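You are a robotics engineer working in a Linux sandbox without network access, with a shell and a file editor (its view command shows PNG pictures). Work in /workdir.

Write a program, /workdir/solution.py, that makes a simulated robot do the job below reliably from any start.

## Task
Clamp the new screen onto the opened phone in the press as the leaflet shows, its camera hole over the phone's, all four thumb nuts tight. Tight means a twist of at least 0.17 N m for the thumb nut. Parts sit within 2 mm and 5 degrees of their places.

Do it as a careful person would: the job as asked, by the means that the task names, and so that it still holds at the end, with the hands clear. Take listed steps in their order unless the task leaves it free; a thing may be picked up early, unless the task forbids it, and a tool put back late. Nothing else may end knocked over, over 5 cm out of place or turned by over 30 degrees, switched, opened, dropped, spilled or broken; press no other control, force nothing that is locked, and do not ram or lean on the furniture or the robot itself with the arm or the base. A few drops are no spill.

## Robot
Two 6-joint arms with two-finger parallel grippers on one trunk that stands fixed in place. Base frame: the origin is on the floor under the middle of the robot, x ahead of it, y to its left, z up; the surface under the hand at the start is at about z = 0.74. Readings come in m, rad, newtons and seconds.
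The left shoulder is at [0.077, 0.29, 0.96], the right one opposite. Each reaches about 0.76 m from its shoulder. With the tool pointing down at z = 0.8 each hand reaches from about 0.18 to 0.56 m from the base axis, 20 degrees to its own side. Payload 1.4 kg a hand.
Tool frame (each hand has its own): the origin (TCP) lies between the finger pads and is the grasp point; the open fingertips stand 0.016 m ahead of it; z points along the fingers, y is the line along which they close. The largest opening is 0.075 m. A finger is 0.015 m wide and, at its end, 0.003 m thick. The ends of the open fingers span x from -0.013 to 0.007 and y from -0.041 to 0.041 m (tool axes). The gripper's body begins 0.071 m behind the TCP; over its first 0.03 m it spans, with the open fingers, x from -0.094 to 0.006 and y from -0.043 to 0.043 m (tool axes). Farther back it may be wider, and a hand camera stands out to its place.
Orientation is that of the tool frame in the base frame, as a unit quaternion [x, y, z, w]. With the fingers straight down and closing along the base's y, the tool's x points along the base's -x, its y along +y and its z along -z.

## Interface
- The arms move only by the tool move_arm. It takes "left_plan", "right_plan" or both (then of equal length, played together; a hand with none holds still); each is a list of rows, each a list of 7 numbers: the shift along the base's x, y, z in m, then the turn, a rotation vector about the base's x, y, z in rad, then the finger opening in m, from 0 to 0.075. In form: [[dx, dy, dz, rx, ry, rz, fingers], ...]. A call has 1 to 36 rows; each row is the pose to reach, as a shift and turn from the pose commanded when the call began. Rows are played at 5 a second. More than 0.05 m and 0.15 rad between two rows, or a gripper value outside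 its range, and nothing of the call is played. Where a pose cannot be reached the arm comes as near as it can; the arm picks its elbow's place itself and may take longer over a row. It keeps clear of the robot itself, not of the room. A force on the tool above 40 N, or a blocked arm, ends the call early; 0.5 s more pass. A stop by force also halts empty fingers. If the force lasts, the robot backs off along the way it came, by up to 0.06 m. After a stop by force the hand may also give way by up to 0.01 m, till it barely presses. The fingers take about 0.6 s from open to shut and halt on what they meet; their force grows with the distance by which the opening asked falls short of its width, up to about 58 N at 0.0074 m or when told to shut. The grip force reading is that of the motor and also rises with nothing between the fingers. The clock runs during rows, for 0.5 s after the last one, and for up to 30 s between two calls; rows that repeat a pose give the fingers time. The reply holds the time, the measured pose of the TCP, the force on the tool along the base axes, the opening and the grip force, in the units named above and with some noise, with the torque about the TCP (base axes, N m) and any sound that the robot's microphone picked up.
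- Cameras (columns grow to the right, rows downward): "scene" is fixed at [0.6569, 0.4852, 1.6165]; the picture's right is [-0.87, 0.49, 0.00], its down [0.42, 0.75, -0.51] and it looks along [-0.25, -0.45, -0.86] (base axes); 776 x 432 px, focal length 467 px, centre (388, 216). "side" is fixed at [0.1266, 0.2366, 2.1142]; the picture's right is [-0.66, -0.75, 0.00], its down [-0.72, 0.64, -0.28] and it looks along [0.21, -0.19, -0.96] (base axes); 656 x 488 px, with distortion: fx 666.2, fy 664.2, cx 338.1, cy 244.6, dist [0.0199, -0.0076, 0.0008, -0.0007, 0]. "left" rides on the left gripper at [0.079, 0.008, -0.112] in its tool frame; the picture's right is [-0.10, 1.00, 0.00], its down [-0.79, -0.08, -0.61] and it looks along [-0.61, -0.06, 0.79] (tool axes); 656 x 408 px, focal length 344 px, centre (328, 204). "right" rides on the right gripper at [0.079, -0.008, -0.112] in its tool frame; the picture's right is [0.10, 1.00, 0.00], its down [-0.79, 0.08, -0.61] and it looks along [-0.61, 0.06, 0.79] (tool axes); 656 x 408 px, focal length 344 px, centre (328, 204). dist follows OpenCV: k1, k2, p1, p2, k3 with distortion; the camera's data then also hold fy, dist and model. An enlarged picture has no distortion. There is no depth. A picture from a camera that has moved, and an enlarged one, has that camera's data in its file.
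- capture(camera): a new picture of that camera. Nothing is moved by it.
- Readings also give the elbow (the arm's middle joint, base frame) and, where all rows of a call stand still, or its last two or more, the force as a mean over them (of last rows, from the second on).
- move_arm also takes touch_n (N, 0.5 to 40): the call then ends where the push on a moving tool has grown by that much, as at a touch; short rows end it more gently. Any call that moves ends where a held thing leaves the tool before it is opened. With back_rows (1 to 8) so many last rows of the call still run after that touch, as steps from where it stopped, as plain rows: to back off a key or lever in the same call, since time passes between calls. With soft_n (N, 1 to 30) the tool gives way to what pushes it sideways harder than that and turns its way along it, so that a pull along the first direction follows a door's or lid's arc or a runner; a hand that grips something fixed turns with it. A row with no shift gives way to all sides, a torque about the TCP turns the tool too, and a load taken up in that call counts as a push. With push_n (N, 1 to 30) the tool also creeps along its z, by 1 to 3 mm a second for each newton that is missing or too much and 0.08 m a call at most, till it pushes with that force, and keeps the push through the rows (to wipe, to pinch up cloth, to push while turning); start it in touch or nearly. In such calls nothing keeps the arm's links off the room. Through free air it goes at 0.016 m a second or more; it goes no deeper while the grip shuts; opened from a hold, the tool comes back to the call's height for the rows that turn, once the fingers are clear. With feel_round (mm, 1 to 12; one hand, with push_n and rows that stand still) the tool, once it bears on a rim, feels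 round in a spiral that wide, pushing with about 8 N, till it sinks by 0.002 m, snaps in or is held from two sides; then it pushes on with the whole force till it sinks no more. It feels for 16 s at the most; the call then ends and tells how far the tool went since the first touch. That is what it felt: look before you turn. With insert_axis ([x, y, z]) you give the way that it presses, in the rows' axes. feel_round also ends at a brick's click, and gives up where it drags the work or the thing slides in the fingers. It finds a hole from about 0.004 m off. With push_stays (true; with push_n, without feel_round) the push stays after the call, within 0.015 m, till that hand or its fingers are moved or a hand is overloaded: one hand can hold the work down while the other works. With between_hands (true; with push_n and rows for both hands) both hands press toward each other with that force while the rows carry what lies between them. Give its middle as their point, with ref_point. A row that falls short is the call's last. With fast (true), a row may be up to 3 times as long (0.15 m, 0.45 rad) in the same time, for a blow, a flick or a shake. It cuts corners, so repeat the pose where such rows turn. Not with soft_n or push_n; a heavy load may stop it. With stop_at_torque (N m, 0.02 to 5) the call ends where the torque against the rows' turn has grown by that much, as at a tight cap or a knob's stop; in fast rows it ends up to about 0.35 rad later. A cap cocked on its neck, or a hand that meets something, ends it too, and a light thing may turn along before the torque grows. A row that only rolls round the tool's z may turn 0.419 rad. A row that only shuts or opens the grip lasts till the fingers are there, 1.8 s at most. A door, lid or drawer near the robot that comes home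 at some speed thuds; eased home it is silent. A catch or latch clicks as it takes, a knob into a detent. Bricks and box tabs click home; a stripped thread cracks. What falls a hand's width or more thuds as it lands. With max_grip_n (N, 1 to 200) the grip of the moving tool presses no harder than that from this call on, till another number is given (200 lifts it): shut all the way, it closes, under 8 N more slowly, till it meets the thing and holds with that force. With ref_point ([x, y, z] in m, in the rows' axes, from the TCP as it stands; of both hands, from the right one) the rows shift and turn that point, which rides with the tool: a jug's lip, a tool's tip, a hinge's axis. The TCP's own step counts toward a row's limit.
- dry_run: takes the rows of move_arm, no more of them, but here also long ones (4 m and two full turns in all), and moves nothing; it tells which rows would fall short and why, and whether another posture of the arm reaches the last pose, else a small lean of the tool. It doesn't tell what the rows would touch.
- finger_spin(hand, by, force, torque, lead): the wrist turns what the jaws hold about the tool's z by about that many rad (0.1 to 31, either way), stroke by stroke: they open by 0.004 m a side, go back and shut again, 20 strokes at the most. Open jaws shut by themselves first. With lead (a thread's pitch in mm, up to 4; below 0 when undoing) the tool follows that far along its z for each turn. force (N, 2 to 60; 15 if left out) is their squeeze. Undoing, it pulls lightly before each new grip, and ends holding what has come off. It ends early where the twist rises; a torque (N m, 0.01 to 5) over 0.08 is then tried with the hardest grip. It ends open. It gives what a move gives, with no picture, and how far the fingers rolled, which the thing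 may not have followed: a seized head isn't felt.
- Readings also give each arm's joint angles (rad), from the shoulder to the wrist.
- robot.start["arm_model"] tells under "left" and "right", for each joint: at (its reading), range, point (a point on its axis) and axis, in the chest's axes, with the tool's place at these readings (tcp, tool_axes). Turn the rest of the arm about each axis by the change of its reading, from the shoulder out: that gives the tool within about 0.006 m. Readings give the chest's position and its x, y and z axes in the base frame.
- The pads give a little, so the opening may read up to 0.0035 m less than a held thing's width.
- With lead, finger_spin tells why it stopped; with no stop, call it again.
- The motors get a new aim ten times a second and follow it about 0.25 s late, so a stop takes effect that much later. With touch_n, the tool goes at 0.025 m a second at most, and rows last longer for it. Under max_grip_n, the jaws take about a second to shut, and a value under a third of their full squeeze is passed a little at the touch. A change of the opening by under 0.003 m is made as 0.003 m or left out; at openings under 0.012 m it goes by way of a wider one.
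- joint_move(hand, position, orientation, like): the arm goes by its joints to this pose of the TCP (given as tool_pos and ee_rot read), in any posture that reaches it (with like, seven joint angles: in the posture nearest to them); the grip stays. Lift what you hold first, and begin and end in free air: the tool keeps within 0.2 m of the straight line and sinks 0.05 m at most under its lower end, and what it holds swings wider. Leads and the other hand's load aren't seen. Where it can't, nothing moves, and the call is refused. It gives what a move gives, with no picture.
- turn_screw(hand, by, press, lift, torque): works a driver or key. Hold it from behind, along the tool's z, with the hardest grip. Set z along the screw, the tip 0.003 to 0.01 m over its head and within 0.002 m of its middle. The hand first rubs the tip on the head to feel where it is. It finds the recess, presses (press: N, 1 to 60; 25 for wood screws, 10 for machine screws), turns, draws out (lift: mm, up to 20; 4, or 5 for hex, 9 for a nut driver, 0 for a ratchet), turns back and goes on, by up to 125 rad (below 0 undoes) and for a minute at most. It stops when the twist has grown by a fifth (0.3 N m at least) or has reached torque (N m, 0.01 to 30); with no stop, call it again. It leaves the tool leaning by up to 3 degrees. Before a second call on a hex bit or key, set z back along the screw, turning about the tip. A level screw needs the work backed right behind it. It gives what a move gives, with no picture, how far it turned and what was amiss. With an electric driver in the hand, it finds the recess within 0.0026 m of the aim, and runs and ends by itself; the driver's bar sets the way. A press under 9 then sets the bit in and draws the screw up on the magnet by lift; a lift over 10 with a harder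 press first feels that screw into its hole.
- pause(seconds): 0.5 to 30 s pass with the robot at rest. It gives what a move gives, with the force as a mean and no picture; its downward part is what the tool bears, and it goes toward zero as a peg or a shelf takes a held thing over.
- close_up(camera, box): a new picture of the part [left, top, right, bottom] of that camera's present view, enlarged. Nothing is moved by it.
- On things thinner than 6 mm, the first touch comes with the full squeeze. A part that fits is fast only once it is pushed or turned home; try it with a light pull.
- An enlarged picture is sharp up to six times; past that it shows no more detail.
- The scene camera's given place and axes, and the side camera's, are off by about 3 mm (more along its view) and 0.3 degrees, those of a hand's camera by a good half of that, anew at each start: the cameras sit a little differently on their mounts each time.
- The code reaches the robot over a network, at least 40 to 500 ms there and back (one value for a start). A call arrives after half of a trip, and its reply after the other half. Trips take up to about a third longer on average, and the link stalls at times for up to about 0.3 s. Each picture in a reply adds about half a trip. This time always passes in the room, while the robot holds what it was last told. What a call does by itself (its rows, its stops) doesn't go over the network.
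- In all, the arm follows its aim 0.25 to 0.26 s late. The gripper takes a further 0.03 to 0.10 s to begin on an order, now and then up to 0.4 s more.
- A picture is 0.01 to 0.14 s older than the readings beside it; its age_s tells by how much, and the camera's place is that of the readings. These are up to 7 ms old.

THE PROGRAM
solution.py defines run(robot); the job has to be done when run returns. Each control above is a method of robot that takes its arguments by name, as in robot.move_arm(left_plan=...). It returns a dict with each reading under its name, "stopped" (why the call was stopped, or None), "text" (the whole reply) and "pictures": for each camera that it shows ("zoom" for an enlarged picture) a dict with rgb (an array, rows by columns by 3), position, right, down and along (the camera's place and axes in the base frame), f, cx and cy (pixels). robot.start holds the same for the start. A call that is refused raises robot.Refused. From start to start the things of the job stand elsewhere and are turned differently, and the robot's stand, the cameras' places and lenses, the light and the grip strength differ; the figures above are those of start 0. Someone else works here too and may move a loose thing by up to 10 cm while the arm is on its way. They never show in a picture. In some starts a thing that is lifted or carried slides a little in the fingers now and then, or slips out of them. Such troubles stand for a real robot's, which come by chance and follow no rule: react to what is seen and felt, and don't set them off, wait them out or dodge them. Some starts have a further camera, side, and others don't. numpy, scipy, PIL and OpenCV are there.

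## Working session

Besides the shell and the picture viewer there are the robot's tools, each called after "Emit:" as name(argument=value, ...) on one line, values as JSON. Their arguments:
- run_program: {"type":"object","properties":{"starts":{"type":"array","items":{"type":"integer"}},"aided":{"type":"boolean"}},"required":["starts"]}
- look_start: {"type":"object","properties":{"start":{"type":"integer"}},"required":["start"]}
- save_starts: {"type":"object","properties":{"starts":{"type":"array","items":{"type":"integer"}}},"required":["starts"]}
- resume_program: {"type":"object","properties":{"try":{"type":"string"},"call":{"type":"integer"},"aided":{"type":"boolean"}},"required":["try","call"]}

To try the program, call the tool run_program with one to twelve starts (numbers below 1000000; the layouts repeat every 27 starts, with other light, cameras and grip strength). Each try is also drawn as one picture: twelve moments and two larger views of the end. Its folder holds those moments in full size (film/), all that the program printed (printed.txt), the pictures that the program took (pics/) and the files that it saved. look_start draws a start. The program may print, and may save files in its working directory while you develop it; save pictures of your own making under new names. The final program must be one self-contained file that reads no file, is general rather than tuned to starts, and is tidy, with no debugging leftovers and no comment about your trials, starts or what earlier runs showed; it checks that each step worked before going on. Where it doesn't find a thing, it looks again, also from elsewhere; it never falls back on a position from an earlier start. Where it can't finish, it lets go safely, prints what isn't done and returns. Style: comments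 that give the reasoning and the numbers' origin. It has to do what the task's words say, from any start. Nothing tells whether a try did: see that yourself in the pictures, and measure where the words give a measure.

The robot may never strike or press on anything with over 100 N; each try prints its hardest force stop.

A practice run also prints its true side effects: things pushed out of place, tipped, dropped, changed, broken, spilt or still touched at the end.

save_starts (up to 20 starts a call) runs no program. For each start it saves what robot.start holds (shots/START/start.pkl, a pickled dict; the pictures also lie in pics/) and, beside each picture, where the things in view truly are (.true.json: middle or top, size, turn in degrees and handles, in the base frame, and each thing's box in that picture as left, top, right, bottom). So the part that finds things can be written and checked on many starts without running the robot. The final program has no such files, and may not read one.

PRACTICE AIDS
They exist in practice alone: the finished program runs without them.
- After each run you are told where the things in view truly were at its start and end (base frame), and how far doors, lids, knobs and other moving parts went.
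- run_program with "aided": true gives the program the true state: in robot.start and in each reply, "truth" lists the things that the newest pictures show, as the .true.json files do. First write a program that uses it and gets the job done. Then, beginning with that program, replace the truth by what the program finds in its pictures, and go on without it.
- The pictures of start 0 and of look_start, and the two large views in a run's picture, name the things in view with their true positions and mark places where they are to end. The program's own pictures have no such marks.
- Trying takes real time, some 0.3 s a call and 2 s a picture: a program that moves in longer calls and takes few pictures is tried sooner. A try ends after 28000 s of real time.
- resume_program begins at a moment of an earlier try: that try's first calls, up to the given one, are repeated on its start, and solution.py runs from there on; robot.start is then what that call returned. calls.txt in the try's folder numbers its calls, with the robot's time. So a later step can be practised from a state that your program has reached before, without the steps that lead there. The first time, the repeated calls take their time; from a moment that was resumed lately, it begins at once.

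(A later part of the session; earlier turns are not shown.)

```bash
cd /workdir; grep -n "max_grip" runs/012_start0/solution.py | cut -c1-160; grep -h "  end\|placed\|plan \|  grip\|closed" runs/028*/printed.txt runs/029*/printed.txt | cut -c1-150
```

```text
82:    A.play([(p,R,0.0)]*2,max_grip_n=200); look('grip')
[  40| 25|  29s] plan pad r lean 36 along   0 hd   -5 c 0.2 o68 -> (0.51 0.09    0) c 0.5 o72
[  55| 36|  42s]   closed (57.4) (0.1 0.4 0.3)(0.2 -0.0 -0.0) [-1.   0.   3.5]
[  58| 38|  44s]   grip (0.0 0.1 0.9)(-0.2 -0.4 0.0)
   end (0.4 0.4 0.2)(0.4 0.1 0.2) [2.  2.5 5. ] grip (-5.9 0.1 16.6)y-179.9 t143.6
   end (-0.0 -1.2 -0.1)(0.1 0.1 0.1) [-1.  -0.1  0.4] grip (-6.2 0.0 16.8)y-179.9 t143.6
[ 122| 81|  86s]   placed (-1.4 -0.5 0.3)(0.1 -0.1 0.0)
[ 123| 81|  86s] plan screen l lean  0 along  -0 hd   95 c 0.1 o72 -> (0.31 0.18   60) c 0.0 o72
[ 139| 92| 106s]   closed (59.1) (-0.6 0.9 -0.5)(-0.1 0.1 0.2) [-0.5  0.6  3.4]
[ 142| 94| 108s]   grip (-1.1 0.1 0.4)(-0.1 -0.1 -0.0)
[ 164|103| 127s] plan phone l lean 20 along   0 hd    6 c 0.0 o71 -> (0.51 0.09    0) c 0.1 o71
[ 178|112| 141s]   closed (59.4) (-0.1 -0.0 0.5)(0.1 0.1 -0.0) [-1.2  0.3  4.2]
[ 182|114| 143s]   grip (0.2 0.0 0.6)(0.1 -0.2 0.1)
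   end (-0.3 0.2 0.1)(-0.1 0.1 -0.2) [ 0.9 -0.6  1. ] grip (-3.3 0.0 16.8)y-179.9 t159.9
   end (-0.1 -0.2 0.1)(-0.2 0.1 -0.1) [-1.6 -0.3  2.1] grip (-3.2 0.0 16.8)y-179.9 t159.9
[ 250|155| 183s]   placed (0.1 -0.1 0.1)(0.1 -0.0 -0.0)
[ 251|155| 183s] plan screen l lean 20 along   0 hd   60 c 0.0 o72 -> (0.51 0.09    0) c 0.1 o72
[ 265|168| 198s]   closed (59.1) (-0.3 -0.4 0.9)(-0.2 0.1 -0.2) [-0.2 -1.7  5.5]
[ 268|170| 200s]   grip (-0.4 -0.0 0.6)(0.0 0.2 -0.3)
   end (0.6 0.2 -0.2)(0.1 0.4 0.0) [-0.1 -1.3  3.6] grip (-5.5 -0.0 16.9)y179.8 t157.6
   end (0.8 0.4 0.7)(-0.2 -0.3 -0.0) [-1.7 -0.1  3.4] grip (-6.6 0.0 16.8)y179.8 t154.4
[ 335|210| 234s]   placed (-0.5 0.3 0.2)(0.0 -0.0 -0.1)
[  44| 25|  34s] plan pad r lean 36 along   0 hd   -3 c 0.2 o68 -> (0.55 0.04   -0) c 0.4 o72
[  64| 38|  50s]   closed (57.4) (0.9 0.3 -0.7)(0.1 -0.2 -0.0) [-1.6  0.   3.8]
[  69| 40|  52s]   grip (1.2 0.1 0.8)(0.0 -0.3 -0.1)
[ 113| 61|  76s]   end (-0.0 -1.3 0.1)(0.2 0.3 0.1) [-1.8  0.3  0.6]
[ 118| 64|  80s]   placed (-1.2 -0.5 0.3)(0.0 -0.0 0.0)
[ 119| 64|  80s] plan screen l lean 24 along -12 hd   21 c 0.3 o72 -> (0.35 0.18   40) c 0.0 o72
[ 143| 74|  99s]   closed (58.9) (0.8 -1.0 -1.0)(-0.6 -0.1 -0.2) [-0.9  0.   3.1]
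[ 148| 76| 101s]   grip (0.5 0.2 0.4)(-0.5 0.0 -0.4)
[ 165| 83| 112s] plan phone l lean 28 along -12 hd    1 c 0.0 o71 -> (0.55 0.04   -0) c 0.3 o71
[ 178| 92| 124s]   closed (59.3) (1.0 -0.4 0.3)(0.0 -0.0 -0.0) [-0.1 -0.3  3.3]
[ 182| 94| 126s]   grip (1.0 0.1 0.8)(-0.0 -0.1 -0.1)
[ 223|113| 146s]   end (0.1 -0.4 0.3)(-0.4 0.0 -0.1) [ 1.7 -1.7  2.9]
[ 228|116| 150s]   placed (0.3 -0.2 0.1)(0.1 0.0 -0.0)
[ 229|116| 150s] plan screen l lean 28 along -12 hd   40 c 0.0 o72 -> (0.55 0.04   -0) c 0.3 o72
[ 246|126| 164s]   closed (58.9) (0.6 1.1 0.2)(-0.1 -0.0 0.2) [ 0.8 -0.3  4.9]
[ 251|128| 166s]   grip (1.3 0.0 0.6)(-0.2 0.0 0.4)
[ 294|147| 185s]   end (1.7 0.3 -0.0)(0.1 0.5 0.1) [ 0.7 -0.7  4.1]
[ 300|150| 189s]   placed (-0.2 0.3 0.2)(0.0 0.0 0.1)
[ 300|150| 189s] plan plate r lean 36 along -12 hd   -3 c 0.0 o26 -> (0.55 0.04   -0) c 0.4 o26
[ 322|160| 208s]   closed (13.7) (0.4 -0.1 0.6)(0.1 -0.1 -0.2) [-0.8 -1.1  3.8]
[ 326|162| 210s]   grip (0.7 0.1 1.5)(-0.1 0.1 -0.2)
```

```bash
cd /workdir; ls; ls dev src; wc -l src/*.py; cat dev/build.sh; cat src/a_geometry.py src/b_models.py
```

```text
__pycache__
dev
pics
runs
shots
solution.py
src
start0
dev:
an1.py
an10.py
an11.py
an12.py
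an2.py
an3.py
an4.py
an5.py
an6.py
an7.py
an8.pkl
an8.py
an9.py
base.py
build.sh
cal.py
debug.py
dims.pkl
ed.py
err0.pkl
kin.py
lib.py
m.png
m2.png
mont.py
p1.py
p2.py
plot.py
scenes0.png
scenes1.png
scenes2.png
scenes3.png
summ.py
t1.py
t2.py
t3.py
t4.py
t5.py
t6.py
t7.py
tools.py
tri.py
v.py
vis.py
x1.py
x2.py
x3.py
x4.py
x5.py
x6.py
x7.py
x8.py
x9.py

src:
a_geometry.py
b_models.py
c_vision.py
d_arm.py
e_bench.py
f_plans.py
g_job.py
   81 src/a_geometry.py
  131 src/b_models.py
  316 src/c_vision.py
  233 src/d_arm.py
  164 src/e_bench.py
  134 src/f_plans.py
  248 src/g_job.py
 1307 total
#!/bin/bash
# build.sh [experiment.py]: with an argument, a development build with hooks
cd /workdir
if [ -z "$1" ]; then cat src/[a-z]_*.py > solution.py; else cat src/[a-z]_*.py dev/debug.py "$1" > solution.py; fi
python3 -m py_compile solution.py
"""Clamps a new screen onto an opened phone in the screen press.

The leaflet's order is: red pad, phone, screen, clear plate, four thumb nuts, with both camera holes at the
end of the bed that is away from the robot.

The arms are soft and their readings are off by millimetres and degrees, while the bed's guides leave half a
millimetre.  So nothing is done by dead reckoning: the outlines of small 3-D models are fitted to the pictures,
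which tells where the fingers, the held part and the bed are relative to each other, and the arm is moved by
the difference.  Lengths are in metres, except in the models and where MM is written.
"""
import cv2
import numpy as np
from scipy.spatial import ConvexHull
from scipy.spatial.transform import Rotation

MM = 1e-3
DEG = np.pi / 180
TABLE = 0.74


class Trouble(Exception):
    """A step did not work out; the caller may look again and repeat it."""


# ---------------------------------------------------------------------------------------------------- poses

def turn(vector):
    return cv2.Rodrigues(np.array(vector, float))[0]


def unturn(matrix):
    return Rotation.from_matrix(matrix).as_rotvec()


def wrap(angle, period=2 * np.pi):
    return (angle + period / 2) % period - period / 2


class Pose:
    """A place p and axes R.  Small changes are 6-vectors: a shift, then a turn about p, both in base axes."""

    def __init__(self, p=(0, 0, 0), R=None):
        self.p = np.array(p, float)
        self.R = np.eye(3) if R is None else R

    def __matmul__(self, other):
        return Pose(self.p + self.R @ other.p, self.R @ other.R)

    def __call__(self, points):
        return np.asarray(points) @ self.R.T + self.p

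    def inv(self):
        return Pose(-self.R.T @ self.p, self.R.T)

    def moved(self, change):
        return Pose(self.p + change[:3], turn(change[3:]) @ self.R)

    def minus(self, other):
        return np.r_[self.p - other.p, unturn(self.R @ other.R.T)]

    def raised(self, height):
        return Pose(self.p + [0, 0, height], self.R)

    @property
    def yaw(self):
        return np.arctan2(self.R[1, 0], self.R[0, 0])

    @property
    def tilt(self):
        return np.arccos(np.clip(self.R[2, 2], -1, 1))


def flat(x, y, z, yaw=0.0):
    return Pose([x, y, z], turn([0, 0, yaw]))


def spread(shift, angle, axes=None):
    """Square root of a pose's covariance, from standard deviations in mm and degrees along the given axes."""
    sizes = np.diag(np.r_[np.ones(3) * shift * MM, np.ones(3) * angle * DEG])
    return sizes if axes is None else np.kron(np.eye(2), axes) @ sizes


# --------------------------------------------------------------------------------------------------- models

# What tells the inside of a thing from what is around it: weights on the step in log R, G, B across its
# outline, divided by a typical step.  Steps in the logarithm do not depend on a camera's gain or colour cast.
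CUES = {
    'red': np.array([1, -.5, -.5]) / .40,
    'light': np.array([1, 1, 1]) / .75,
    'dark': np.array([-1, -1, -1]) / .75,
    'gold': np.array([.6, .4, -1]) / .40,
    'green': np.array([-1, 1, 0]) / .30,
    'grey': np.array([.6, -1, .4]) / .10,       # against the green mat
    'blue': np.array([0, -1, 1]) / .25,
    'clear': np.array([1, .3, -.3]) / .12,      # the plate is a thin milky veil
    'any': None,                                # steel mirrors whatever is near
}


class Solid:
    """A convex solid.  With a cue its outline is looked for in pictures; if opaque it hides other outlines, and
    if opaque or `hard` it is in the hand's way."""

    def __init__(self, points, cue=None, opaque=True, hard=False, weight=1.0):
        self.points, self.opaque, self.hard, self.weight = np.array(points) * MM, opaque, opaque or hard, weight
        self.low, self.high = self.points.min(0), self.points.max(0)
        self.cue = list(CUES).index(cue) if cue else None
        self.centre = self.points.mean(0)
        self.radius = np.linalg.norm(self.points - self.centre, axis=1).max()
        hull = ConvexHull(self.points)
        self.triangles, self.planes = self.points[hull.simplices], np.unique(hull.equations.round(7), axis=0)
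        edges = [(np.delete(hull.simplices[i], k), hull.equations[[i, j]])
                 for i, others in enumerate(hull.neighbors) for k, j in enumerate(others)
                 if i < j and hull.equations[i, :3] @ hull.equations[j, :3] < 1 - 1e-7]
        self.edges = self.points[np.array([ends for ends, _ in edges])]
        self.edge_faces = np.array([faces for _, faces in edges])

    def distance(self, points):
        """How far points lie outside the solid (a little too small near its edges)."""
        return (points @ self.planes[:, :3].T + self.planes[:, 3]).max(1)

    def entry(self, origin, rays):
        """How far along each ray it enters the solid; infinite where it misses."""
        slope = rays @ self.planes[:, :3].T
        with np.errstate(divide='ignore', invalid='ignore'):
            t = -(self.planes[:, :3] @ origin + self.planes[:, 3]) / slope
        enter = np.where(slope < 0, t, -np.inf).max(1)
        leave = np.where(slope > 0, t, np.inf).min(1)
        return np.where((enter < leave) & (leave > 0), enter, np.inf)


def skin(solids, spacing):
    """Points about `spacing` apart all over the solids."""
    points = []
    for a, b, c in np.vstack([solid.triangles for solid in solids]):
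        n = int(np.linalg.norm([b - a, c - a, c - b], axis=1).max() / spacing) + 1
        points += [a + (i * (b - a) + j * (c - a)) / n for i in range(n + 1) for j in range(n + 1 - i)]
    points = np.array(points)
    return points[np.unique(np.rint(points / spacing * [1, 2, 1]), axis=0, return_index=True)[1]]


def slab(length, width, low, high, corner=0.0, bevel=0.0, at=(0, 0), **looks):
    """A box with rounded corners and bevelled rims."""
    arc = np.linspace(0, 1, 7 if corner > 2 else 3) if corner else np.array([.5])
    levels = [(low, bevel), (low + bevel, 0), (high - bevel, 0), (high, bevel)] if bevel else [(low, 0), (high, 0)]
    points = []
    for z, inset in levels:
        r = max(corner - inset, 0.01)
        for k, (sx, sy) in enumerate([(1, 1), (-1, 1), (-1, -1), (1, -1)]):
            points += [[at[0] + sx * (length / 2 - inset - r) + r * np.cos(a),
                        at[1] + sy * (width / 2 - inset - r) + r * np.sin(a), z] for a in np.pi / 2 * (k + arc)]
    return Solid(points, **looks)


def disc(diameter, low, high, bevel=0.0, **more):
    return slab(diameter + .01, diameter + .01, low, high, diameter / 2, bevel, **more)


def patch(length, width, z, **more):
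    return slab(length, width, z, z + .05, opaque=False, **more)


def spot(diameter, z, **more):
    return disc(diameter, z, z + .05, opaque=False, **more)


def pad(width):
    return [slab(125.7, width, 0, 8, 4.8, .5, cue='red')]


def tray(length, width):
    """The blue outline, the floor, and the four sides of the rim."""
    rims = [slab(length - 14, 5, 0, 11, at=(0, s * (width / 2 - 2.5))) for s in (1, -1)]
    rims += [slab(5, width - 14, 0, 11, at=(s * (length / 2 - 2.5), 0)) for s in (1, -1)]
    return [slab(length, width, 0, 11, 11, 1, cue='blue', opaque=False, weight=.5), slab(length - 8, width - 8, 0, 4)] + rims


# Sizes in mm, as measured in enlarged pictures.  Each model has its origin in the middle of its underside and
# x along its length, toward the camera hole where it has one.
RIM = 11 * MM
CORNERS = [(1, 1), (-1, -1), (1, -1), (-1, 1)]
STUDS = [(42 * sx, 50 * sy) for sx, sy in CORNERS]       # in crosswise order
MODELS = {
    'bed': [slab(166, 132, 2, 14, 7, 1, cue='grey')]
    + [disc(5.7, 14, 45, at=at, cue='any') for at in STUDS]
    + [disc(5.85, 45, 58, .6, at=at, cue='any') for at in STUDS]
    + [slab(16.8, 4, 14, 33.8, .9, .6, at=(59.0 * sx, 32.4 * sy), cue='light') for sx, sy in CORNERS]
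    + [slab(4, 16.8, 14, 33.8, .9, .6, at=(65.4 * sx, 26.0 * sy), cue='light') for sx, sy in CORNERS],
    'pad': pad(59.6),
    'phone': [slab(125.6, 59, 0, 9, 4.5, .7, cue='gold', weight=.4),
              patch(116.1, 50.6, 9, corner=3, cue='light'),
              patch(58.5, 42.3, 9, at=(-12.2, 0), cue='dark'),
              patch(24.3, 42.3, 9, at=(33, 0), cue='green'),
              patch(8.5, 22.2, 9, at=(-50.6, 0), cue='red'),
              spot(8.9, 9, at=(51.5, 0), cue='dark')],
    'screen': [slab(125.9, 59.9, 0, 3, 5, .4, cue='light'),
               patch(93.7, 51.4, 3, at=(-.7, 0), cue='dark'),
               spot(8.9, 3, at=(52.6, 0), cue='dark')],
    'plate': [slab(51.7, 13.7, 12, 36, 1.2, .8, cue='dark'),
              slab(131.7, 123.8, 0, 12, opaque=False, hard=True),
              patch(131.7, 123.8, 11.8, cue='clear'),
              patch(118, 54, 4, cue='clear', weight=.3)]
    + [spot(7.6, 11.8, at=at, cue='any') for at in STUDS],
    'nut': [disc(23.6, 4.4, 15, .4, cue='gold'), disc(12.6, 0, 4.4, .4, cue='gold', weight=.5), spot(8, 15, cue='dark')],
    'parts tray': tray(220, 226),
    'phone tray': tray(200, 226) + [slab(116, 50, 4, 11, at=(0, 45), cue='any', weight=.3)],
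}

# Heights over the table.
GUIDE_TOP, STUD_TOP = 33.8 * MM, 58 * MM
LEVELS = {'pad': 14 * MM, 'phone': 22 * MM, 'screen': 31 * MM, 'plate': 34 * MM}     # undersides, in the leaflet's order
NUT_SET_ON, NUT_DOWN, PITCH = 52 * MM, 46 * MM, 1 * MM       # a nut's underside before and after its six turns
```

```bash
cd /workdir; cat src/c_vision.py
```

```text
# --------------------------------------------------------------------------------------------------- vision

class Body:
    """Solids with a pose.  If `doubt` is given, fit() may move it that far from `prior`."""

    def __init__(self, solids, pose, doubt=None):
        self.solids = solids
        self.expect(pose, doubt)

    def expect(self, pose, doubt=None):
        self.pose, self.prior, self.doubt = pose, pose, doubt


class Rider:
    """Solids that move with another body, as the fingers do with the hand."""
    doubt = None

    def __init__(self, solids, carrier, offset=Pose()):
        self.solids, self.carrier, self.offset = solids, carrier, offset

    @property
    def pose(self):
        return self.carrier.pose @ self.offset


def given_pose(picture):
    """The camera's pose as the robot tells it; the axes come rounded and are made square again."""
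    u, _, vt = np.linalg.svd(np.array([picture['right'], picture['down'], picture['along']], float).T)
    return Pose(picture['position'], u @ vt)


class View:
    """A picture from a camera that sits at `lens` on the body `mount`."""

    def __init__(self, picture, mount, lens=Pose()):
        self.rgb = np.ascontiguousarray(picture['rgb'], np.float32)
        self.size = np.array(self.rgb.shape[1::-1])
        self.f = float(picture['f'])
        self.centre = np.array([picture['cx'], picture['cy']]) - .5       # pixel k covers k to k + 1
        self.mount, self.lens = mount, lens

    @property
    def pose(self):
        return self.mount.pose @ self.lens

    def project(self, points):
        local = self.pose.inv()(points)
        depth = np.maximum(local[..., 2], 1e-3)
        return local[..., :2] / depth[..., None] * self.f + self.centre, depth

    def rays(self, pixels):
        xy = (np.asarray(pixels) - self.centre) / self.f
        return np.concatenate([xy, np.ones_like(xy[..., :1])], -1) @ self.pose.R.T

    def slopes(self, points, directions, pivot):
        """How far the points' pixels move along `directions` for a small change of pose about `pivot`."""
        pixels, depth = self.project(points)
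        slope = np.c_[directions * self.f, ((self.centre - pixels) * directions).sum(1)] / depth[:, None]
        slope = slope @ self.pose.R.T
        return np.c_[slope, np.cross(points - pivot, slope)]

    def levelled(self, low, high, z, pixel):
        """The picture as if the camera looked straight down: there a thing looks the same wherever it lies."""
        eye = self.pose.p
        f = (eye[2] - z) / pixel
        size = np.ceil((np.array(high) - low) / pixel).astype(int)
        picture = {'rgb': np.zeros((size[1], size[0], 3)), 'f': f,
                   'cx': (eye[0] - low[0]) / pixel, 'cy': (high[1] - eye[1]) / pixel}
        level = View(picture, Body([], Pose(eye, np.diag([1., -1, -1]))))
        source, depth = self.project(eye + level.rays(np.dstack(np.meshgrid(*map(np.arange, size)))))
        blur = max(0.4 * pixel * self.f / (np.median(depth) * (eye[2] - z)), 0.1)
        level.rgb = cv2.remap(cv2.GaussianBlur(self.rgb, (0, 0), blur), source.astype(np.float32), None,
                              cv2.INTER_LINEAR, borderMode=cv2.BORDER_REPLICATE)
        return level


class Outline:
    """Points on the outlines of some bodies that a view should show, with their outward normals."""

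    def __init__(self, view, bodies, hiding=(), spacing=4.0):
        self.view, self.bodies = view, bodies
        self.keep(np.concatenate([self.trace(b, s, spacing) for b, body in enumerate(bodies)
                                  for s, solid in enumerate(body.solids) if solid.cue is not None]))
        pixels, depth = view.project(self.points())
        self.keep(self.table[(depth > .02) & (pixels > 2).all(1) & (pixels < view.size - 3).all(1)])
        self.keep(self.table[self.unhidden(list(bodies) + list(hiding))])

    def keep(self, table):
        self.table, self.local, self.weight = table, table[:, :3], table[:, 5]
        self.normal = table[:, 3:5] / np.maximum(np.linalg.norm(table[:, 3:5], axis=1, keepdims=True), 1e-12)
        self.body, self.solid, self.cue = table[:, 6:9].T.astype(int)

    def trace(self, b, s, spacing):
        """A solid's outline consists of the edges between a face turned toward the camera and one turned away."""
        pose, solid, eye = self.bodies[b].pose, self.bodies[b].solids[s], self.view.pose
        origin = pose.inv()(eye.p)
        front = solid.edge_faces[..., :3] @ origin + solid.edge_faces[..., 3] > 0
        first, second = (solid.edges[front[:, 0] != front[:, 1]] - origin).transpose(1, 0, 2)
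        normal = np.cross(first, second)
        normal *= -np.sign(normal @ (solid.centre - origin))[:, None]
        seen_length = np.arctan2(np.linalg.norm(normal, axis=1), (first * second).sum(1)) * self.view.f
        run = np.r_[0, np.cumsum(seen_length)]
        along = np.arange(min(spacing, run[-1]) / 2, run[-1], spacing)
        k = np.searchsorted(run, along, side='right') - 1
        points = origin + first[k] + ((along - run[k]) / seen_length[k])[:, None] * (second - first)[k]
        return np.c_[points, normal[k] @ pose.R.T @ eye.R[:, :2], np.tile([solid.weight, b, s, solid.cue], (len(k), 1))]

    def unhidden(self, bodies):
        """False for points behind or within 3 px of something nearer, or in front of something of the same colour."""
        eye = self.view.pose.p
        pixels, depth = self.view.project(self.points())
        rays = [self.view.rays(pixels + aside * self.normal) for aside in (.3, 3)]
        unit = rays[0] / np.linalg.norm(rays[0], axis=1, keepdims=True)
        shown = np.ones(len(depth), bool)
        for b, body in enumerate(bodies):
            pose = body.pose
            origin, own = pose.inv()(eye), self.body == b
            # A ray 3 px beside a point may meet the face that the point lies on somewhat earlier.
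            limit = depth - .7 * MM - 12 * depth / self.view.f * own
            for s, solid in enumerate(body.solids):
                if not solid.opaque:
                    continue
                toward = pose(solid.centre) - eye
                near = shown & (toward @ toward - (unit @ toward) ** 2 < (1.2 * solid.radius) ** 2)
                near &= ~(own & (self.solid == s))
                if near.any():
                    entry = np.minimum(*(solid.entry(origin, ray[near] @ pose.R) for ray in rays))
                    shown[near] = (entry >= limit[near]) & ~((self.cue[near] == solid.cue) & np.isfinite(entry))
        return shown

    def points(self):
        points = np.zeros_like(self.local)
        for b, body in enumerate(self.bodies):
            points[self.body == b] = body.pose(self.local[self.body == b])
        return points

    def scan(self, reach):
        """Notes the colour steps within `reach` px across the outline: where they are and how well they suit."""
        self.start = self.view.project(self.points())[0]
        steps = np.arange(-reach, reach + 1)
        self.place = self.score = np.zeros((len(self.start), len(steps)))
        if not len(self.start):
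            return
        lines = self.start[:, None] + np.arange(-reach - 2, reach + 3)[:, None] * self.normal[:, None]
        tangent = self.normal[:, None, ::-1] * [1, -1]
        colour = np.mean([cv2.remap(self.view.rgb, (lines + k * tangent).astype(np.float32), None, cv2.INTER_LINEAR,
                                    borderMode=cv2.BORDER_REPLICATE) for k in (-1.3, 0, 1.3)], 0)

        def at(values, offset):
            return values[:, 2 + offset:2 + offset + len(steps)]

        log = np.log(colour + 12)           # the offset keeps the grain in black from counting as steps
        step = (at(log, -1) + at(log, -2) - at(log, 1) - at(log, 2)) / 2
        score = np.linalg.norm(step, axis=2) / .35
        for k, cue in enumerate(CUES.values()):
            if cue is not None:
                score[self.cue == k] = step[self.cue == k] @ cue
        before, here, after = (np.linalg.norm(at(colour, k + 1) - at(colour, k - 1), axis=2) for k in (-1, 0, 1))
        peak = (here >= before) & (here > after) & (here > 4)
        self.place = steps + peak * .5 * (before - after) / np.minimum(before - 2 * here + after, -1e-6)
        self.score = peak * np.tanh(np.maximum(score, 0))

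    def match(self, width):
        """Each point's distance to its likeliest edge, and the trust in that edge (0 to 1)."""
        pixels = self.view.project(self.points())[0]
        gap = self.place - ((pixels - self.start) * self.normal).sum(1)[:, None]
        trust = self.score / (1 + (gap / width) ** 2) ** 2
        best = np.arange(len(gap)), trust.argmax(1)
        return gap[best], trust[best]


def support(outlines, bodies, width=2.0):
    """The share of the bodies' outlines that has a suitable edge; a few points alone count for little."""
    found = total = 0
    for outline in outlines:
        chosen = np.array([body in bodies for body in outline.bodies])[outline.body]
        found += outline.weight[chosen] @ outline.match(width)[1][chosen]
        total += outline.weight[chosen].sum()
    return found / (total + 6)


def fit(views, bodies, hiding=(), widths=(6, 3, 1.5), spacing=4.0):
    """Moves the doubtful bodies and cameras till the outlines lie on the pictures' edges (Gauss-Newton).

    Each of `widths` is one round, in which edges much farther off than that many pixels are ignored."""
    free = [body for body in dict.fromkeys(list(bodies) + [view.mount for view in views]) if body.doubt is not None]
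    slots = {body: slice(6 * i, 6 * i + 6) for i, body in enumerate(free)}
    for width in widths:
        outlines = [Outline(view, bodies, hiding, spacing) for view in views]
        for outline in outlines:
            outline.scan(int(2.5 * width) + 2)
        for _ in range(5 if free else 0):
            normal, pull = np.zeros((6 * len(free),) * 2), np.zeros(6 * len(free))
            for body, slot in slots.items():
                normal[slot, slot] = np.linalg.inv(body.doubt @ body.doubt.T)
                pull[slot] = normal[slot, slot] @ body.prior.minus(body.pose)
            for outline in outlines:
                view, points = outline.view, outline.points()
                gap, trust = outline.match(width)
                slopes = np.zeros((len(gap), len(pull)))
                for b, body in enumerate(bodies):
                    if body in slots:
                        own = outline.body == b
                        slopes[own, slots[body]] = view.slopes(points[own], outline.normal[own], body.pose.p)
                if view.mount in slots:
                    slopes[:, slots[view.mount]] = -view.slopes(points, outline.normal, view.mount.pose.p)
                weighted = slopes.T * (trust * outline.weight / (width ** 2 + 1))
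                normal += weighted @ slopes
                pull += weighted @ gap
            covariance = np.linalg.inv(normal)
            for body, slot in slots.items():
                body.pose, body.covariance = body.pose.moved(covariance[slot] @ pull), covariance[slot, slot]
    return outlines


class EdgeMaps(dict):
    """For each cue and each of 16 directions: how much every pixel of a shrunk view looks like such an edge."""

    def __init__(self, view, scale, border):
        small = cv2.resize(view.rgb, None, fx=scale, fy=scale, interpolation=cv2.INTER_AREA)
        self.log, self.scale, self.border = np.log(cv2.GaussianBlur(small, (0, 0), .6) + 12), scale, border

    def __missing__(self, key):
        cue = list(CUES.values())[key[0]]
        channel = self.log @ np.float32(CUES['light'] if cue is None else cue)
        gx, gy = cv2.Sobel(channel, -1, 1, 0), cv2.Sobel(channel, -1, 0, 1)
        size = np.hypot(gx, gy) + 1e-6
        strength = np.tanh(size / 3.5)          # Sobel gives about 3.5 for a soft step of 1
        for k, angle in enumerate(np.float32(np.arange(16) * np.pi / 8)):
            facing = -(gx * np.cos(angle) + gy * np.sin(angle)) / size
            like = strength * np.square(np.square(facing if cue is None else np.maximum(facing, 0)))
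            like = cv2.blur(cv2.dilate(like, np.ones((2, 2))), (2, 2), anchor=(0, 0))
            self[key[0], k] = np.pad(like, self.border)
        return self[key]

    def votes(self, outline, pixels, reach):
        """The outline's mean likeness when drawn at `pixels`, for every shift up to `reach` (x, y)."""
        rx, ry = reach
        total = np.zeros((2 * ry + 1, 2 * rx + 1), np.float32)
        places = np.rint((pixels + .5) * self.scale - .5).astype(int) + self.border
        bins = np.rint(np.arctan2(outline.normal[:, 1], outline.normal[:, 0]) / (np.pi / 8)).astype(int) % 16
        for (x, y), k, cue, weight in zip(places, bins, outline.cue, outline.weight):
            part = self[cue, k][max(y - ry, 0):y + ry + 1, max(x - rx, 0):x + rx + 1]
            if part.shape == total.shape:
                cv2.scaleAdd(part, weight, total, total)
        return total / outline.weight.sum()


def seek(view, mover, bodies, hiding=(), scale=.5, draws=200):
    """Finds `mover`, which is the one body or else the view's mount, from farther off than fit() can.

    Poses drawn from its doubt are slid over the shrunk picture, and the best few are fitted."""
    outline = Outline(view, bodies, hiding)
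    if len(outline.table) < 8:
        return
    outline.keep(outline.table[::len(outline.table) // 130 + 1])
    home, shapes, shifts = view.project(outline.points())[0], [], []
    for draw in np.random.default_rng(0).normal(size=(draws, 6)) * np.linspace(0, 1.4, draws)[:, None] ** .5:
        mover.pose = mover.prior.moved(mover.doubt @ draw)
        pixels = view.project(outline.points())[0]
        shifts.append((pixels - home).mean(0))
        shapes.append(pixels - shifts[-1])
    reach = np.clip(np.ceil(3 * np.std(shifts, 0) * scale).astype(int) + 2, 3, 40)
    maps, guesses = EdgeMaps(view, scale, 2 * reach.max()), []
    for pixels in shapes:
        _, best, _, where = cv2.minMaxLoc(maps.votes(outline, pixels, reach))
        guesses.append((best, pixels + (where - reach) / scale))
    tried, results, movable = [], [], list(dict.fromkeys([mover] + list(bodies)))
    for _, targets in sorted(guesses, key=lambda guess: -guess[0])[:draws // 4]:
        if len(tried) < 5 and all(np.abs(targets - other).mean() * scale > 1.2 for other in tried):
            tried.append(targets)
            for body in movable:
                body.pose = body.prior
            drag(mover, outline, targets)
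            fitted = fit([view], bodies, hiding, (2 / scale, 1 / scale), 3 / scale)
            results.append((support(fitted, bodies, 1 / scale), [body.pose for body in movable]))
    for body, pose in zip(movable, max(results, key=lambda result: result[0])[1]):
        body.pose = pose


def drag(mover, outline, targets):
    """Gives `mover` the likeliest pose that brings the outline's points near the target pixels."""
    view, stiffness = outline.view, np.linalg.inv(mover.doubt @ mover.doubt.T)
    for _ in range(3):
        points = outline.points()
        slopes = np.vstack([view.slopes(points, np.tile(axis, (len(points), 1)), mover.pose.p) for axis in np.eye(2)])
        slopes *= -1 if mover is view.mount else 1
        gaps = (targets - view.project(points)[0]).T.ravel()
        weighted = slopes.T * 10 / len(points)
        pull = weighted @ gaps + stiffness @ mover.prior.minus(mover.pose)
        mover.pose = mover.pose.moved(np.linalg.solve(weighted @ slopes + stiffness, pull))


def sweep(view, solids, low, high, z, period, count, pixel=2 * MM):
    """The likeliest poses of a thing that lies flat at height z between the corners `low` and `high`.

    It looks the same after a turn by `period`."""
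    size = max(np.linalg.norm(solid.points[:, :2], axis=1).max() for solid in solids)
    middle, reach = (np.array(low) + high) / 2, np.ceil((np.array(high) - low) / 2 / pixel).astype(int)
    level = view.levelled(np.array(low) - 1.3 * size, np.array(high) + 1.3 * size, z + 8 * MM, pixel)
    maps, found = EdgeMaps(level, 1, 4), []
    for yaw in np.arange(0, period + 1e-9, 2.5 * pixel / size):       # the far corner moves 2.5 px a step
        outline = Outline(level, [Body(solids, flat(*middle, z, yaw))], spacing=np.clip(size / pixel / 10, 1, 5))
        votes = maps.votes(outline, level.project(outline.points())[0], reach)
        for _ in range(count if period == 0 else 2):
            _, best, _, where = cv2.minMaxLoc(votes)
            found.append((best, flat(*middle + (where - reach) * [pixel, -pixel], z, yaw)))
            cv2.circle(votes, where, int(12 * MM / pixel), 0, -1)
    poses = []
    for _, pose in sorted(found, key=lambda entry: -entry[0]):
        if len(poses) < count and all(np.linalg.norm(pose.p - other.p) > 8 * MM
                                      or abs(wrap(pose.yaw - other.yaw, period + 1e-9)) > 12 * DEG for other in poses):
            poses.append(pose)
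    return poses
```

```bash
cd /workdir; cat src/d_arm.py
```

```text
# ----------------------------------------------------------------------------------------------------- arms

# The links as robot.start["arm_model"] gives them.  The joints are counted here as: swing about the vertical,
# upper arm from the vertical, elbow, wrist pitch, wrist yaw, roll.
SHOULDER, SHOULDER_AHEAD = np.array([.06, .30, 0]), .02      # from the chest; the right one is mirrored
UPPER_ARM, FOREARM, FOREARM_BEND, WRIST = .264, np.hypot(.245, .06), np.arctan2(.06, .245), .074
HAND = np.array([.044, 0, .1663])                            # from the wrist's yaw axis to the TCP, tool axes
DOWN = np.diag([-1., 1, -1])                                 # fingers straight down, closing along y
# The joints' ranges.  The elbow is straight at 0.24 rad, but near there a millimetre of reach takes a large turn.
LOWEST = np.array([-1.5, -1.5, .50, -1.53, -1.53, -2.05])
HIGHEST = np.array([1.5, 2.0, 3.0, 1.53, 1.53, 2.05])
# A link stays behind its motor by the gear's play, and the motor behind its aim because of friction.  These are
# the lags that slow moves to and fro show in the readings and in the hand's pictures, in rad.
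PLAY = np.array([2.6, 1, 0, 0, .9, .5]) * 1e-3
LAG = np.array([4.7, 17.5, 8, 5.7, 7.5, 8]) * 1e-3 + PLAY
STIFFNESS = np.array([80, 80, 80, 10, 10, 10])               # N m per rad: a newton bends the arm by 3 to 6 mm
# Frequencies of waves from which any error can be built that changes smoothly over about 0.7 rad of the joints.
WAVES = np.random.default_rng(0).normal(size=(6, 24)) / .7
SIGHT = turn([0, -34 * DEG, 0])                              # tool axes turned so that z runs from the camera to the TCP
WIDE_OPEN = 75 * MM
FINGERTIP, HALF_TIP = 15 * MM, 6 * MM                        # the tip's flat end: how far ahead, half its width


def leaning(yaw, lean):
    """Tool axes with the fingers leaning from straight down toward the heading `yaw`."""
    return turn([0, 0, yaw]) @ turn([0, -lean, 0]) @ DOWN


def fingers(opening, cue=None):
    """The two fingers, each as its tip and its root, as measured in the hand cameras' pictures."""
    # Cross-sections: z, then x of the front and back edge, then the thickness at the front and back edge.
    sections = [(14.8, -5.7, 5.9, 2.2, 2.8), (-10, -25.6, 5.3, 3, 7.7), (-60, -66, 11, 6, 28)]
    return [Solid([(x, side * (opening / MM / 2 + y), z) for z, front, back, thin, thick in sections[k:k + 2]
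                   for x, y in [(front, 0), (front, thin), (back, 0), (back, thick)]], cue=None if k else cue)
            for side in (1, -1) for k in (0, 1)]


GRIPPER_BODY = [slab(106, 128, -100, -58, at=(-41, 0))]
HAND_CAMERA = [slab(32, 42, -136, -104, at=(85, 0))]
FINGER_SKIN, BODY_SKIN = skin(fingers(2 * MM), 4 * MM), skin(GRIPPER_BODY + HAND_CAMERA, 9 * MM)


def hand_skin(opening):
    """Points all over the hand, in the tool's frame."""
    return np.vstack([FINGER_SKIN + np.sign(FINGER_SKIN) * [0, opening / 2 - MM, 0], BODY_SKIN])


class Arm:
    """One arm.  Poses that it is given are true ones; it learns from its camera how they differ from its readings."""

    def __init__(self, robot, hand):
        self.robot, self.hand, self.side = robot, hand, 1 if hand == 'left' else -1
        self.base = np.array(robot.start['chest position']) + SHOULDER * [1, self.side, 1]
        self.motors, self.slack = None, np.zeros(6)
        self.note(robot.start)
        self.aim, self.opening, self.told_opening = self.read, WIDE_OPEN, WIDE_OPEN
        self.sag, self.yielding = np.zeros(6), np.zeros(6)
        self.given_lens = self.lens = self.read.inv() @ given_pose(robot.start['pictures'][hand])
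        count = self.causes(self.read).shape[1]
        self.belief, self.doubt, self.latest = np.zeros(count), np.eye(count), np.zeros(6)
        self.load = self.grip = None        # the thing in the fingers, and its pose in the tool's frame

    def note(self, reply):
        """Takes in the readings; the pose is corrected for the play, which follows from how the motors moved."""
        told = Pose(reply[self.hand + '_tool_pos'], Rotation.from_quat(reply[self.hand + '_ee_rot']).as_matrix())
        before, self.motors = self.motors, self.joints(told)
        if before is not None:
            self.slack = np.clip(self.slack + before - self.motors, -PLAY, PLAY)
        self.read = told.moved(self.pose_at(self.motors + self.slack).minus(self.pose_at(self.motors)))
        self.width = reply[self.hand + '_gripper_width']
        self.force, self.torque = np.array(reply[self.hand + '_ft_force']), np.array(reply[self.hand + '_ft_torque'])

    # Kinematics, in terms of the readings.

    def joints(self, pose):
        """The joint angles for a tool pose or an array of them; what is too far off is drawn toward the shoulder."""
        x, y, z = np.moveaxis(pose.p - pose.R @ HAND - self.base, -1, 0)
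        swing, axes = np.arctan2(y, x), pose.R @ DOWN
        ahead = np.cos(swing) * axes[..., 0, 2] + np.sin(swing) * axes[..., 1, 2]
        across = np.cos(swing)[..., None] * axes[..., 1, :] - np.sin(swing)[..., None] * axes[..., 0, :]
        pitch = np.arctan2(ahead, axes[..., 2, 2])
        r, h = np.hypot(x, y) - SHOULDER_AHEAD + WRIST * np.sin(pitch), z + WRIST * np.cos(pitch)
        bend = np.arccos(np.clip((r * r + h * h - UPPER_ARM ** 2 - FOREARM ** 2) / (2 * UPPER_ARM * FOREARM), -1, .985))
        upper = np.arctan2(r, h) - np.arctan2(FOREARM * np.sin(bend), UPPER_ARM + FOREARM * np.cos(bend))
        return np.stack([swing, upper, bend + FOREARM_BEND, pitch + np.pi - upper - bend - FOREARM_BEND,
                         -np.arcsin(np.clip(across[..., 2], -1, 1)), np.arctan2(across[..., 0], across[..., 1])], -1)

    def pose_at(self, joints):
        swing, upper, elbow, wrist, yaw, roll = joints
        fore, pitch = upper + elbow - FOREARM_BEND, upper + elbow + wrist - np.pi
        r = SHOULDER_AHEAD + UPPER_ARM * np.sin(upper) + FOREARM * np.sin(fore) - WRIST * np.sin(pitch)
        h = UPPER_ARM * np.cos(upper) + FOREARM * np.cos(fore) - WRIST * np.cos(pitch)
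        R = turn([0, 0, swing]) @ turn([0, pitch, 0]) @ turn([yaw, 0, 0]) @ turn([0, 0, roll]) @ DOWN
        return Pose(self.base + [r * np.cos(swing), r * np.sin(swing), h] + R @ HAND, R)

    def strain(self, read):
        """How ill a pose suits fine work: near 0 with a bent elbow, 3 at the limit of reach, infinite beyond."""
        joints = self.joints(read)
        slack = np.minimum(joints - LOWEST, HIGHEST - joints).min(-1)
        return np.where(slack > 0, 2 * np.exp((LOWEST[2] - joints[..., 2]) / .25) + np.exp(-slack / .1), np.inf)

    # The difference between the true pose and the reading, learnt with a Kalman filter.

    def causes(self, read):
        """How unknowns of size one make up that difference at a reading.

        One part is fixed in the room (it includes the scene camera's error, up to 20 mm on the table), one turns
        with the tool, and one changes with the posture.  Together they are "some mm and 2 to 6 degrees"."""
        phases = self.joints(read) @ WAVES
        posture = np.r_[np.cos(phases), np.sin(phases)] / np.sqrt(len(phases))
        return np.hstack([spread(np.array([9, 9, 4]), 1.5), spread(3, 1.8, read.R), np.kron(posture, spread(3.5, 1))])

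    def learn(self, true, covariance):
        """Takes in a sighting of the true pose.  What it leaves unexplained (play, load) holds till the next long move."""
        causes, error = self.causes(self.read), true.minus(self.read)
        noise = 4 * covariance + spread(1.2, .3) ** 2
        gain = np.linalg.solve(causes @ self.doubt @ causes.T + noise, causes @ self.doubt).T
        self.belief = self.belief + gain @ (error - causes @ self.belief)
        self.doubt = self.doubt - gain @ causes @ self.doubt
        self.latest = error - causes @ self.belief

    @property
    def pose(self):
        return self.read.moved(self.causes(self.read) @ self.belief + self.latest)

    def reading_for(self, pose):
        read = pose
        for _ in range(2):
            read = pose.moved(-self.causes(read) @ self.belief - self.latest)
        return read

    # Motion.

    def play(self, aims, **options):
        """Plays aims (in terms of the readings) as rows, in as many calls as that takes.

        Returns False where the torque asked for in the options has ended it."""
        steps = [self.aim] * 2 * (self.opening != self.told_opening)      # rows that stand still wait for the fingers
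        self.told_opening, speed = self.opening, 3 if options.get('fast') else 1
        for before, aim in zip([self.aim] + aims, aims):
            change = aim.minus(before) / speed
            count = int(max(np.linalg.norm(change[:3]) / .049, np.linalg.norm(change[3:]) / .147)) + 1
            steps += [before.moved(change * speed * (k + 1) / count) for k in range(count)]
        for k in range(0, len(steps), 36):
            rows = [[*map(float, aim.minus(self.aim)), float(self.opening)] for aim in steps[k:k + 36]]
            reply = self.robot.move_arm(**{self.hand + '_plan': rows}, **options)
            self.note(reply)
            self.aim = steps[k + len(rows) - 1]
            if reply['stopped']:
                self.aim = self.read            # after a stop the robot holds the pose that it got to
                if 'stop_at_torque' in options and 'torque' in reply['stopped']:
                    return False
                raise Trouble(f'the {self.hand} arm stopped: {reply["stopped"]}')
        return True

    def slopes(self, joints):
        """How the tool's pose changes with each joint."""
        pose = self.pose_at(joints)
        return np.array([self.pose_at(joints + nudge).minus(pose) / 1e-5 for nudge in 1e-5 * np.eye(6)])

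    def steer(self, targets, push=None, learning=.4, **options):
        """Takes the joints through the targets, with each aim ahead of its target by the joint's lag.

        For a `push` (a force at the TCP) the aims go farther, by as much as the joints will yield to it.
        In free air, what remains of a joint's miss is sag, and `learning` of it is made up for from then on."""
        before = self.yielding * (push is not None)
        self.yielding = np.zeros(6) if push is None else self.slopes(targets[-1])[:, :3] @ push / STIFFNESS
        path = np.array([self.joints(self.read)] + targets) + np.linspace(before, self.yielding, len(targets) + 1)
        ways = np.tanh(np.diff(path, axis=0) / .0015)
        whole = self.play([self.pose_at(joints) for joints in path[1:] + LAG * ways + self.sag], **options)
        if push is None:
            miss, stuck = targets[-1] - self.joints(self.read), LAG * (1 - abs(ways[-1]))
            self.sag = self.sag + learning * (miss - np.clip(miss, -stuck, stuck))
        return whole

    def line(self, start, end, step):
        """Poses from `start` to `end`, about `step` apart at the most and closer near the ends.

        They go round the shoulder, and heading and tilt change separately, so that a held part stays level."""
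        def parts(pose):
            x, y, z = pose.p - self.base
            swing, heading = np.arctan2(y, x), np.arctan2(-pose.R[0, 1], pose.R[1, 1])
            tilt = unturn(turn([0, 0, -heading]) @ pose.R @ DOWN)
            return np.r_[swing, np.hypot(x, y), z, wrap(heading - swing), tilt]

        def whole(swing, radius, z, heading, *tilt):
            return Pose(self.base + [radius * np.cos(swing), radius * np.sin(swing), z],
                        turn([0, 0, swing + heading]) @ turn(tilt) @ DOWN)

        first, change = parts(start), parts(end) - parts(start)
        # A turn counts as the way of a point 0.2 m from its axis.
        count = int(1.3 * max(np.linalg.norm(end.p - start.p), .2 * np.linalg.norm(change[3:])) / step) + 1
        shares = np.arange(1, count + 1) / count
        return [whole(*first + change * share) for share in shares - np.sin(2 * np.pi * shares) / 18]

    def move(self, *poses, step=.03, push=None, **options):
        reads = [self.read] + [self.reading_for(pose) for pose in poses]
        return self.steer([np.clip(self.joints(read), LOWEST - .1, HIGHEST) for start, end in zip(reads, reads[1:])
                           for read in self.line(start, end, step)], push, **options)

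    def settle(self, pose, within, rise=.7):
        """Corrects the pose till the reading is `within` that distance; an error in height counts `rise` times.

        Each correction scatters by up to a millimetre, so this is repeated till one is good enough."""
        goal, weights, sag = self.reading_for(pose), np.array([1, 1, rise, .06, .06, .1]), self.sag
        for _ in range(8):
            miss, joints = weights * goal.minus(self.read), self.joints(self.read)
            if np.linalg.norm(miss) < within:
                break
            # Small corrections go to the wrist: the swing has play, and shoulder and elbow stick most.
            slopes, reluctance = weights * self.slopes(joints), np.diag([.04, .06, .06, .02, .01, .01]) ** 2
            self.steer([joints + np.linalg.solve(slopes @ slopes.T + reluctance, slopes @ miss)], learning=.6)
        self.sag = sag + .3 * (self.sag - sag)          # most of what was made up for here was scatter

    def touch_down(self, pose):
        """Lowers the tool to a pose where it meets something, and presses lightly.  True if it got there."""
        self.move(pose, step=.004, push=np.zeros(3))
        for force in (1.5, 3):
            self.move(pose, push=np.array([0, 0, -force]))
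            if self.pose.p[2] < pose.p[2] + 1 * MM:
                break
        return self.pose.p[2] < pose.p[2] + 2 * MM

    def set_fingers(self, opening, force=None):
        self.opening = min(opening, WIDE_OPEN)
        self.play([self.aim], **({'max_grip_n': force} if force else {}))

    @property
    def rest(self):
        """The arm folded away to its own side, where it hides nothing from a camera above the table."""
        heading = self.side * 45 * DEG
        return Pose([*self.base[:2] + .19 * np.array([np.cos(heading), np.sin(heading)]), TABLE + .16], leaning(heading, 0))
```

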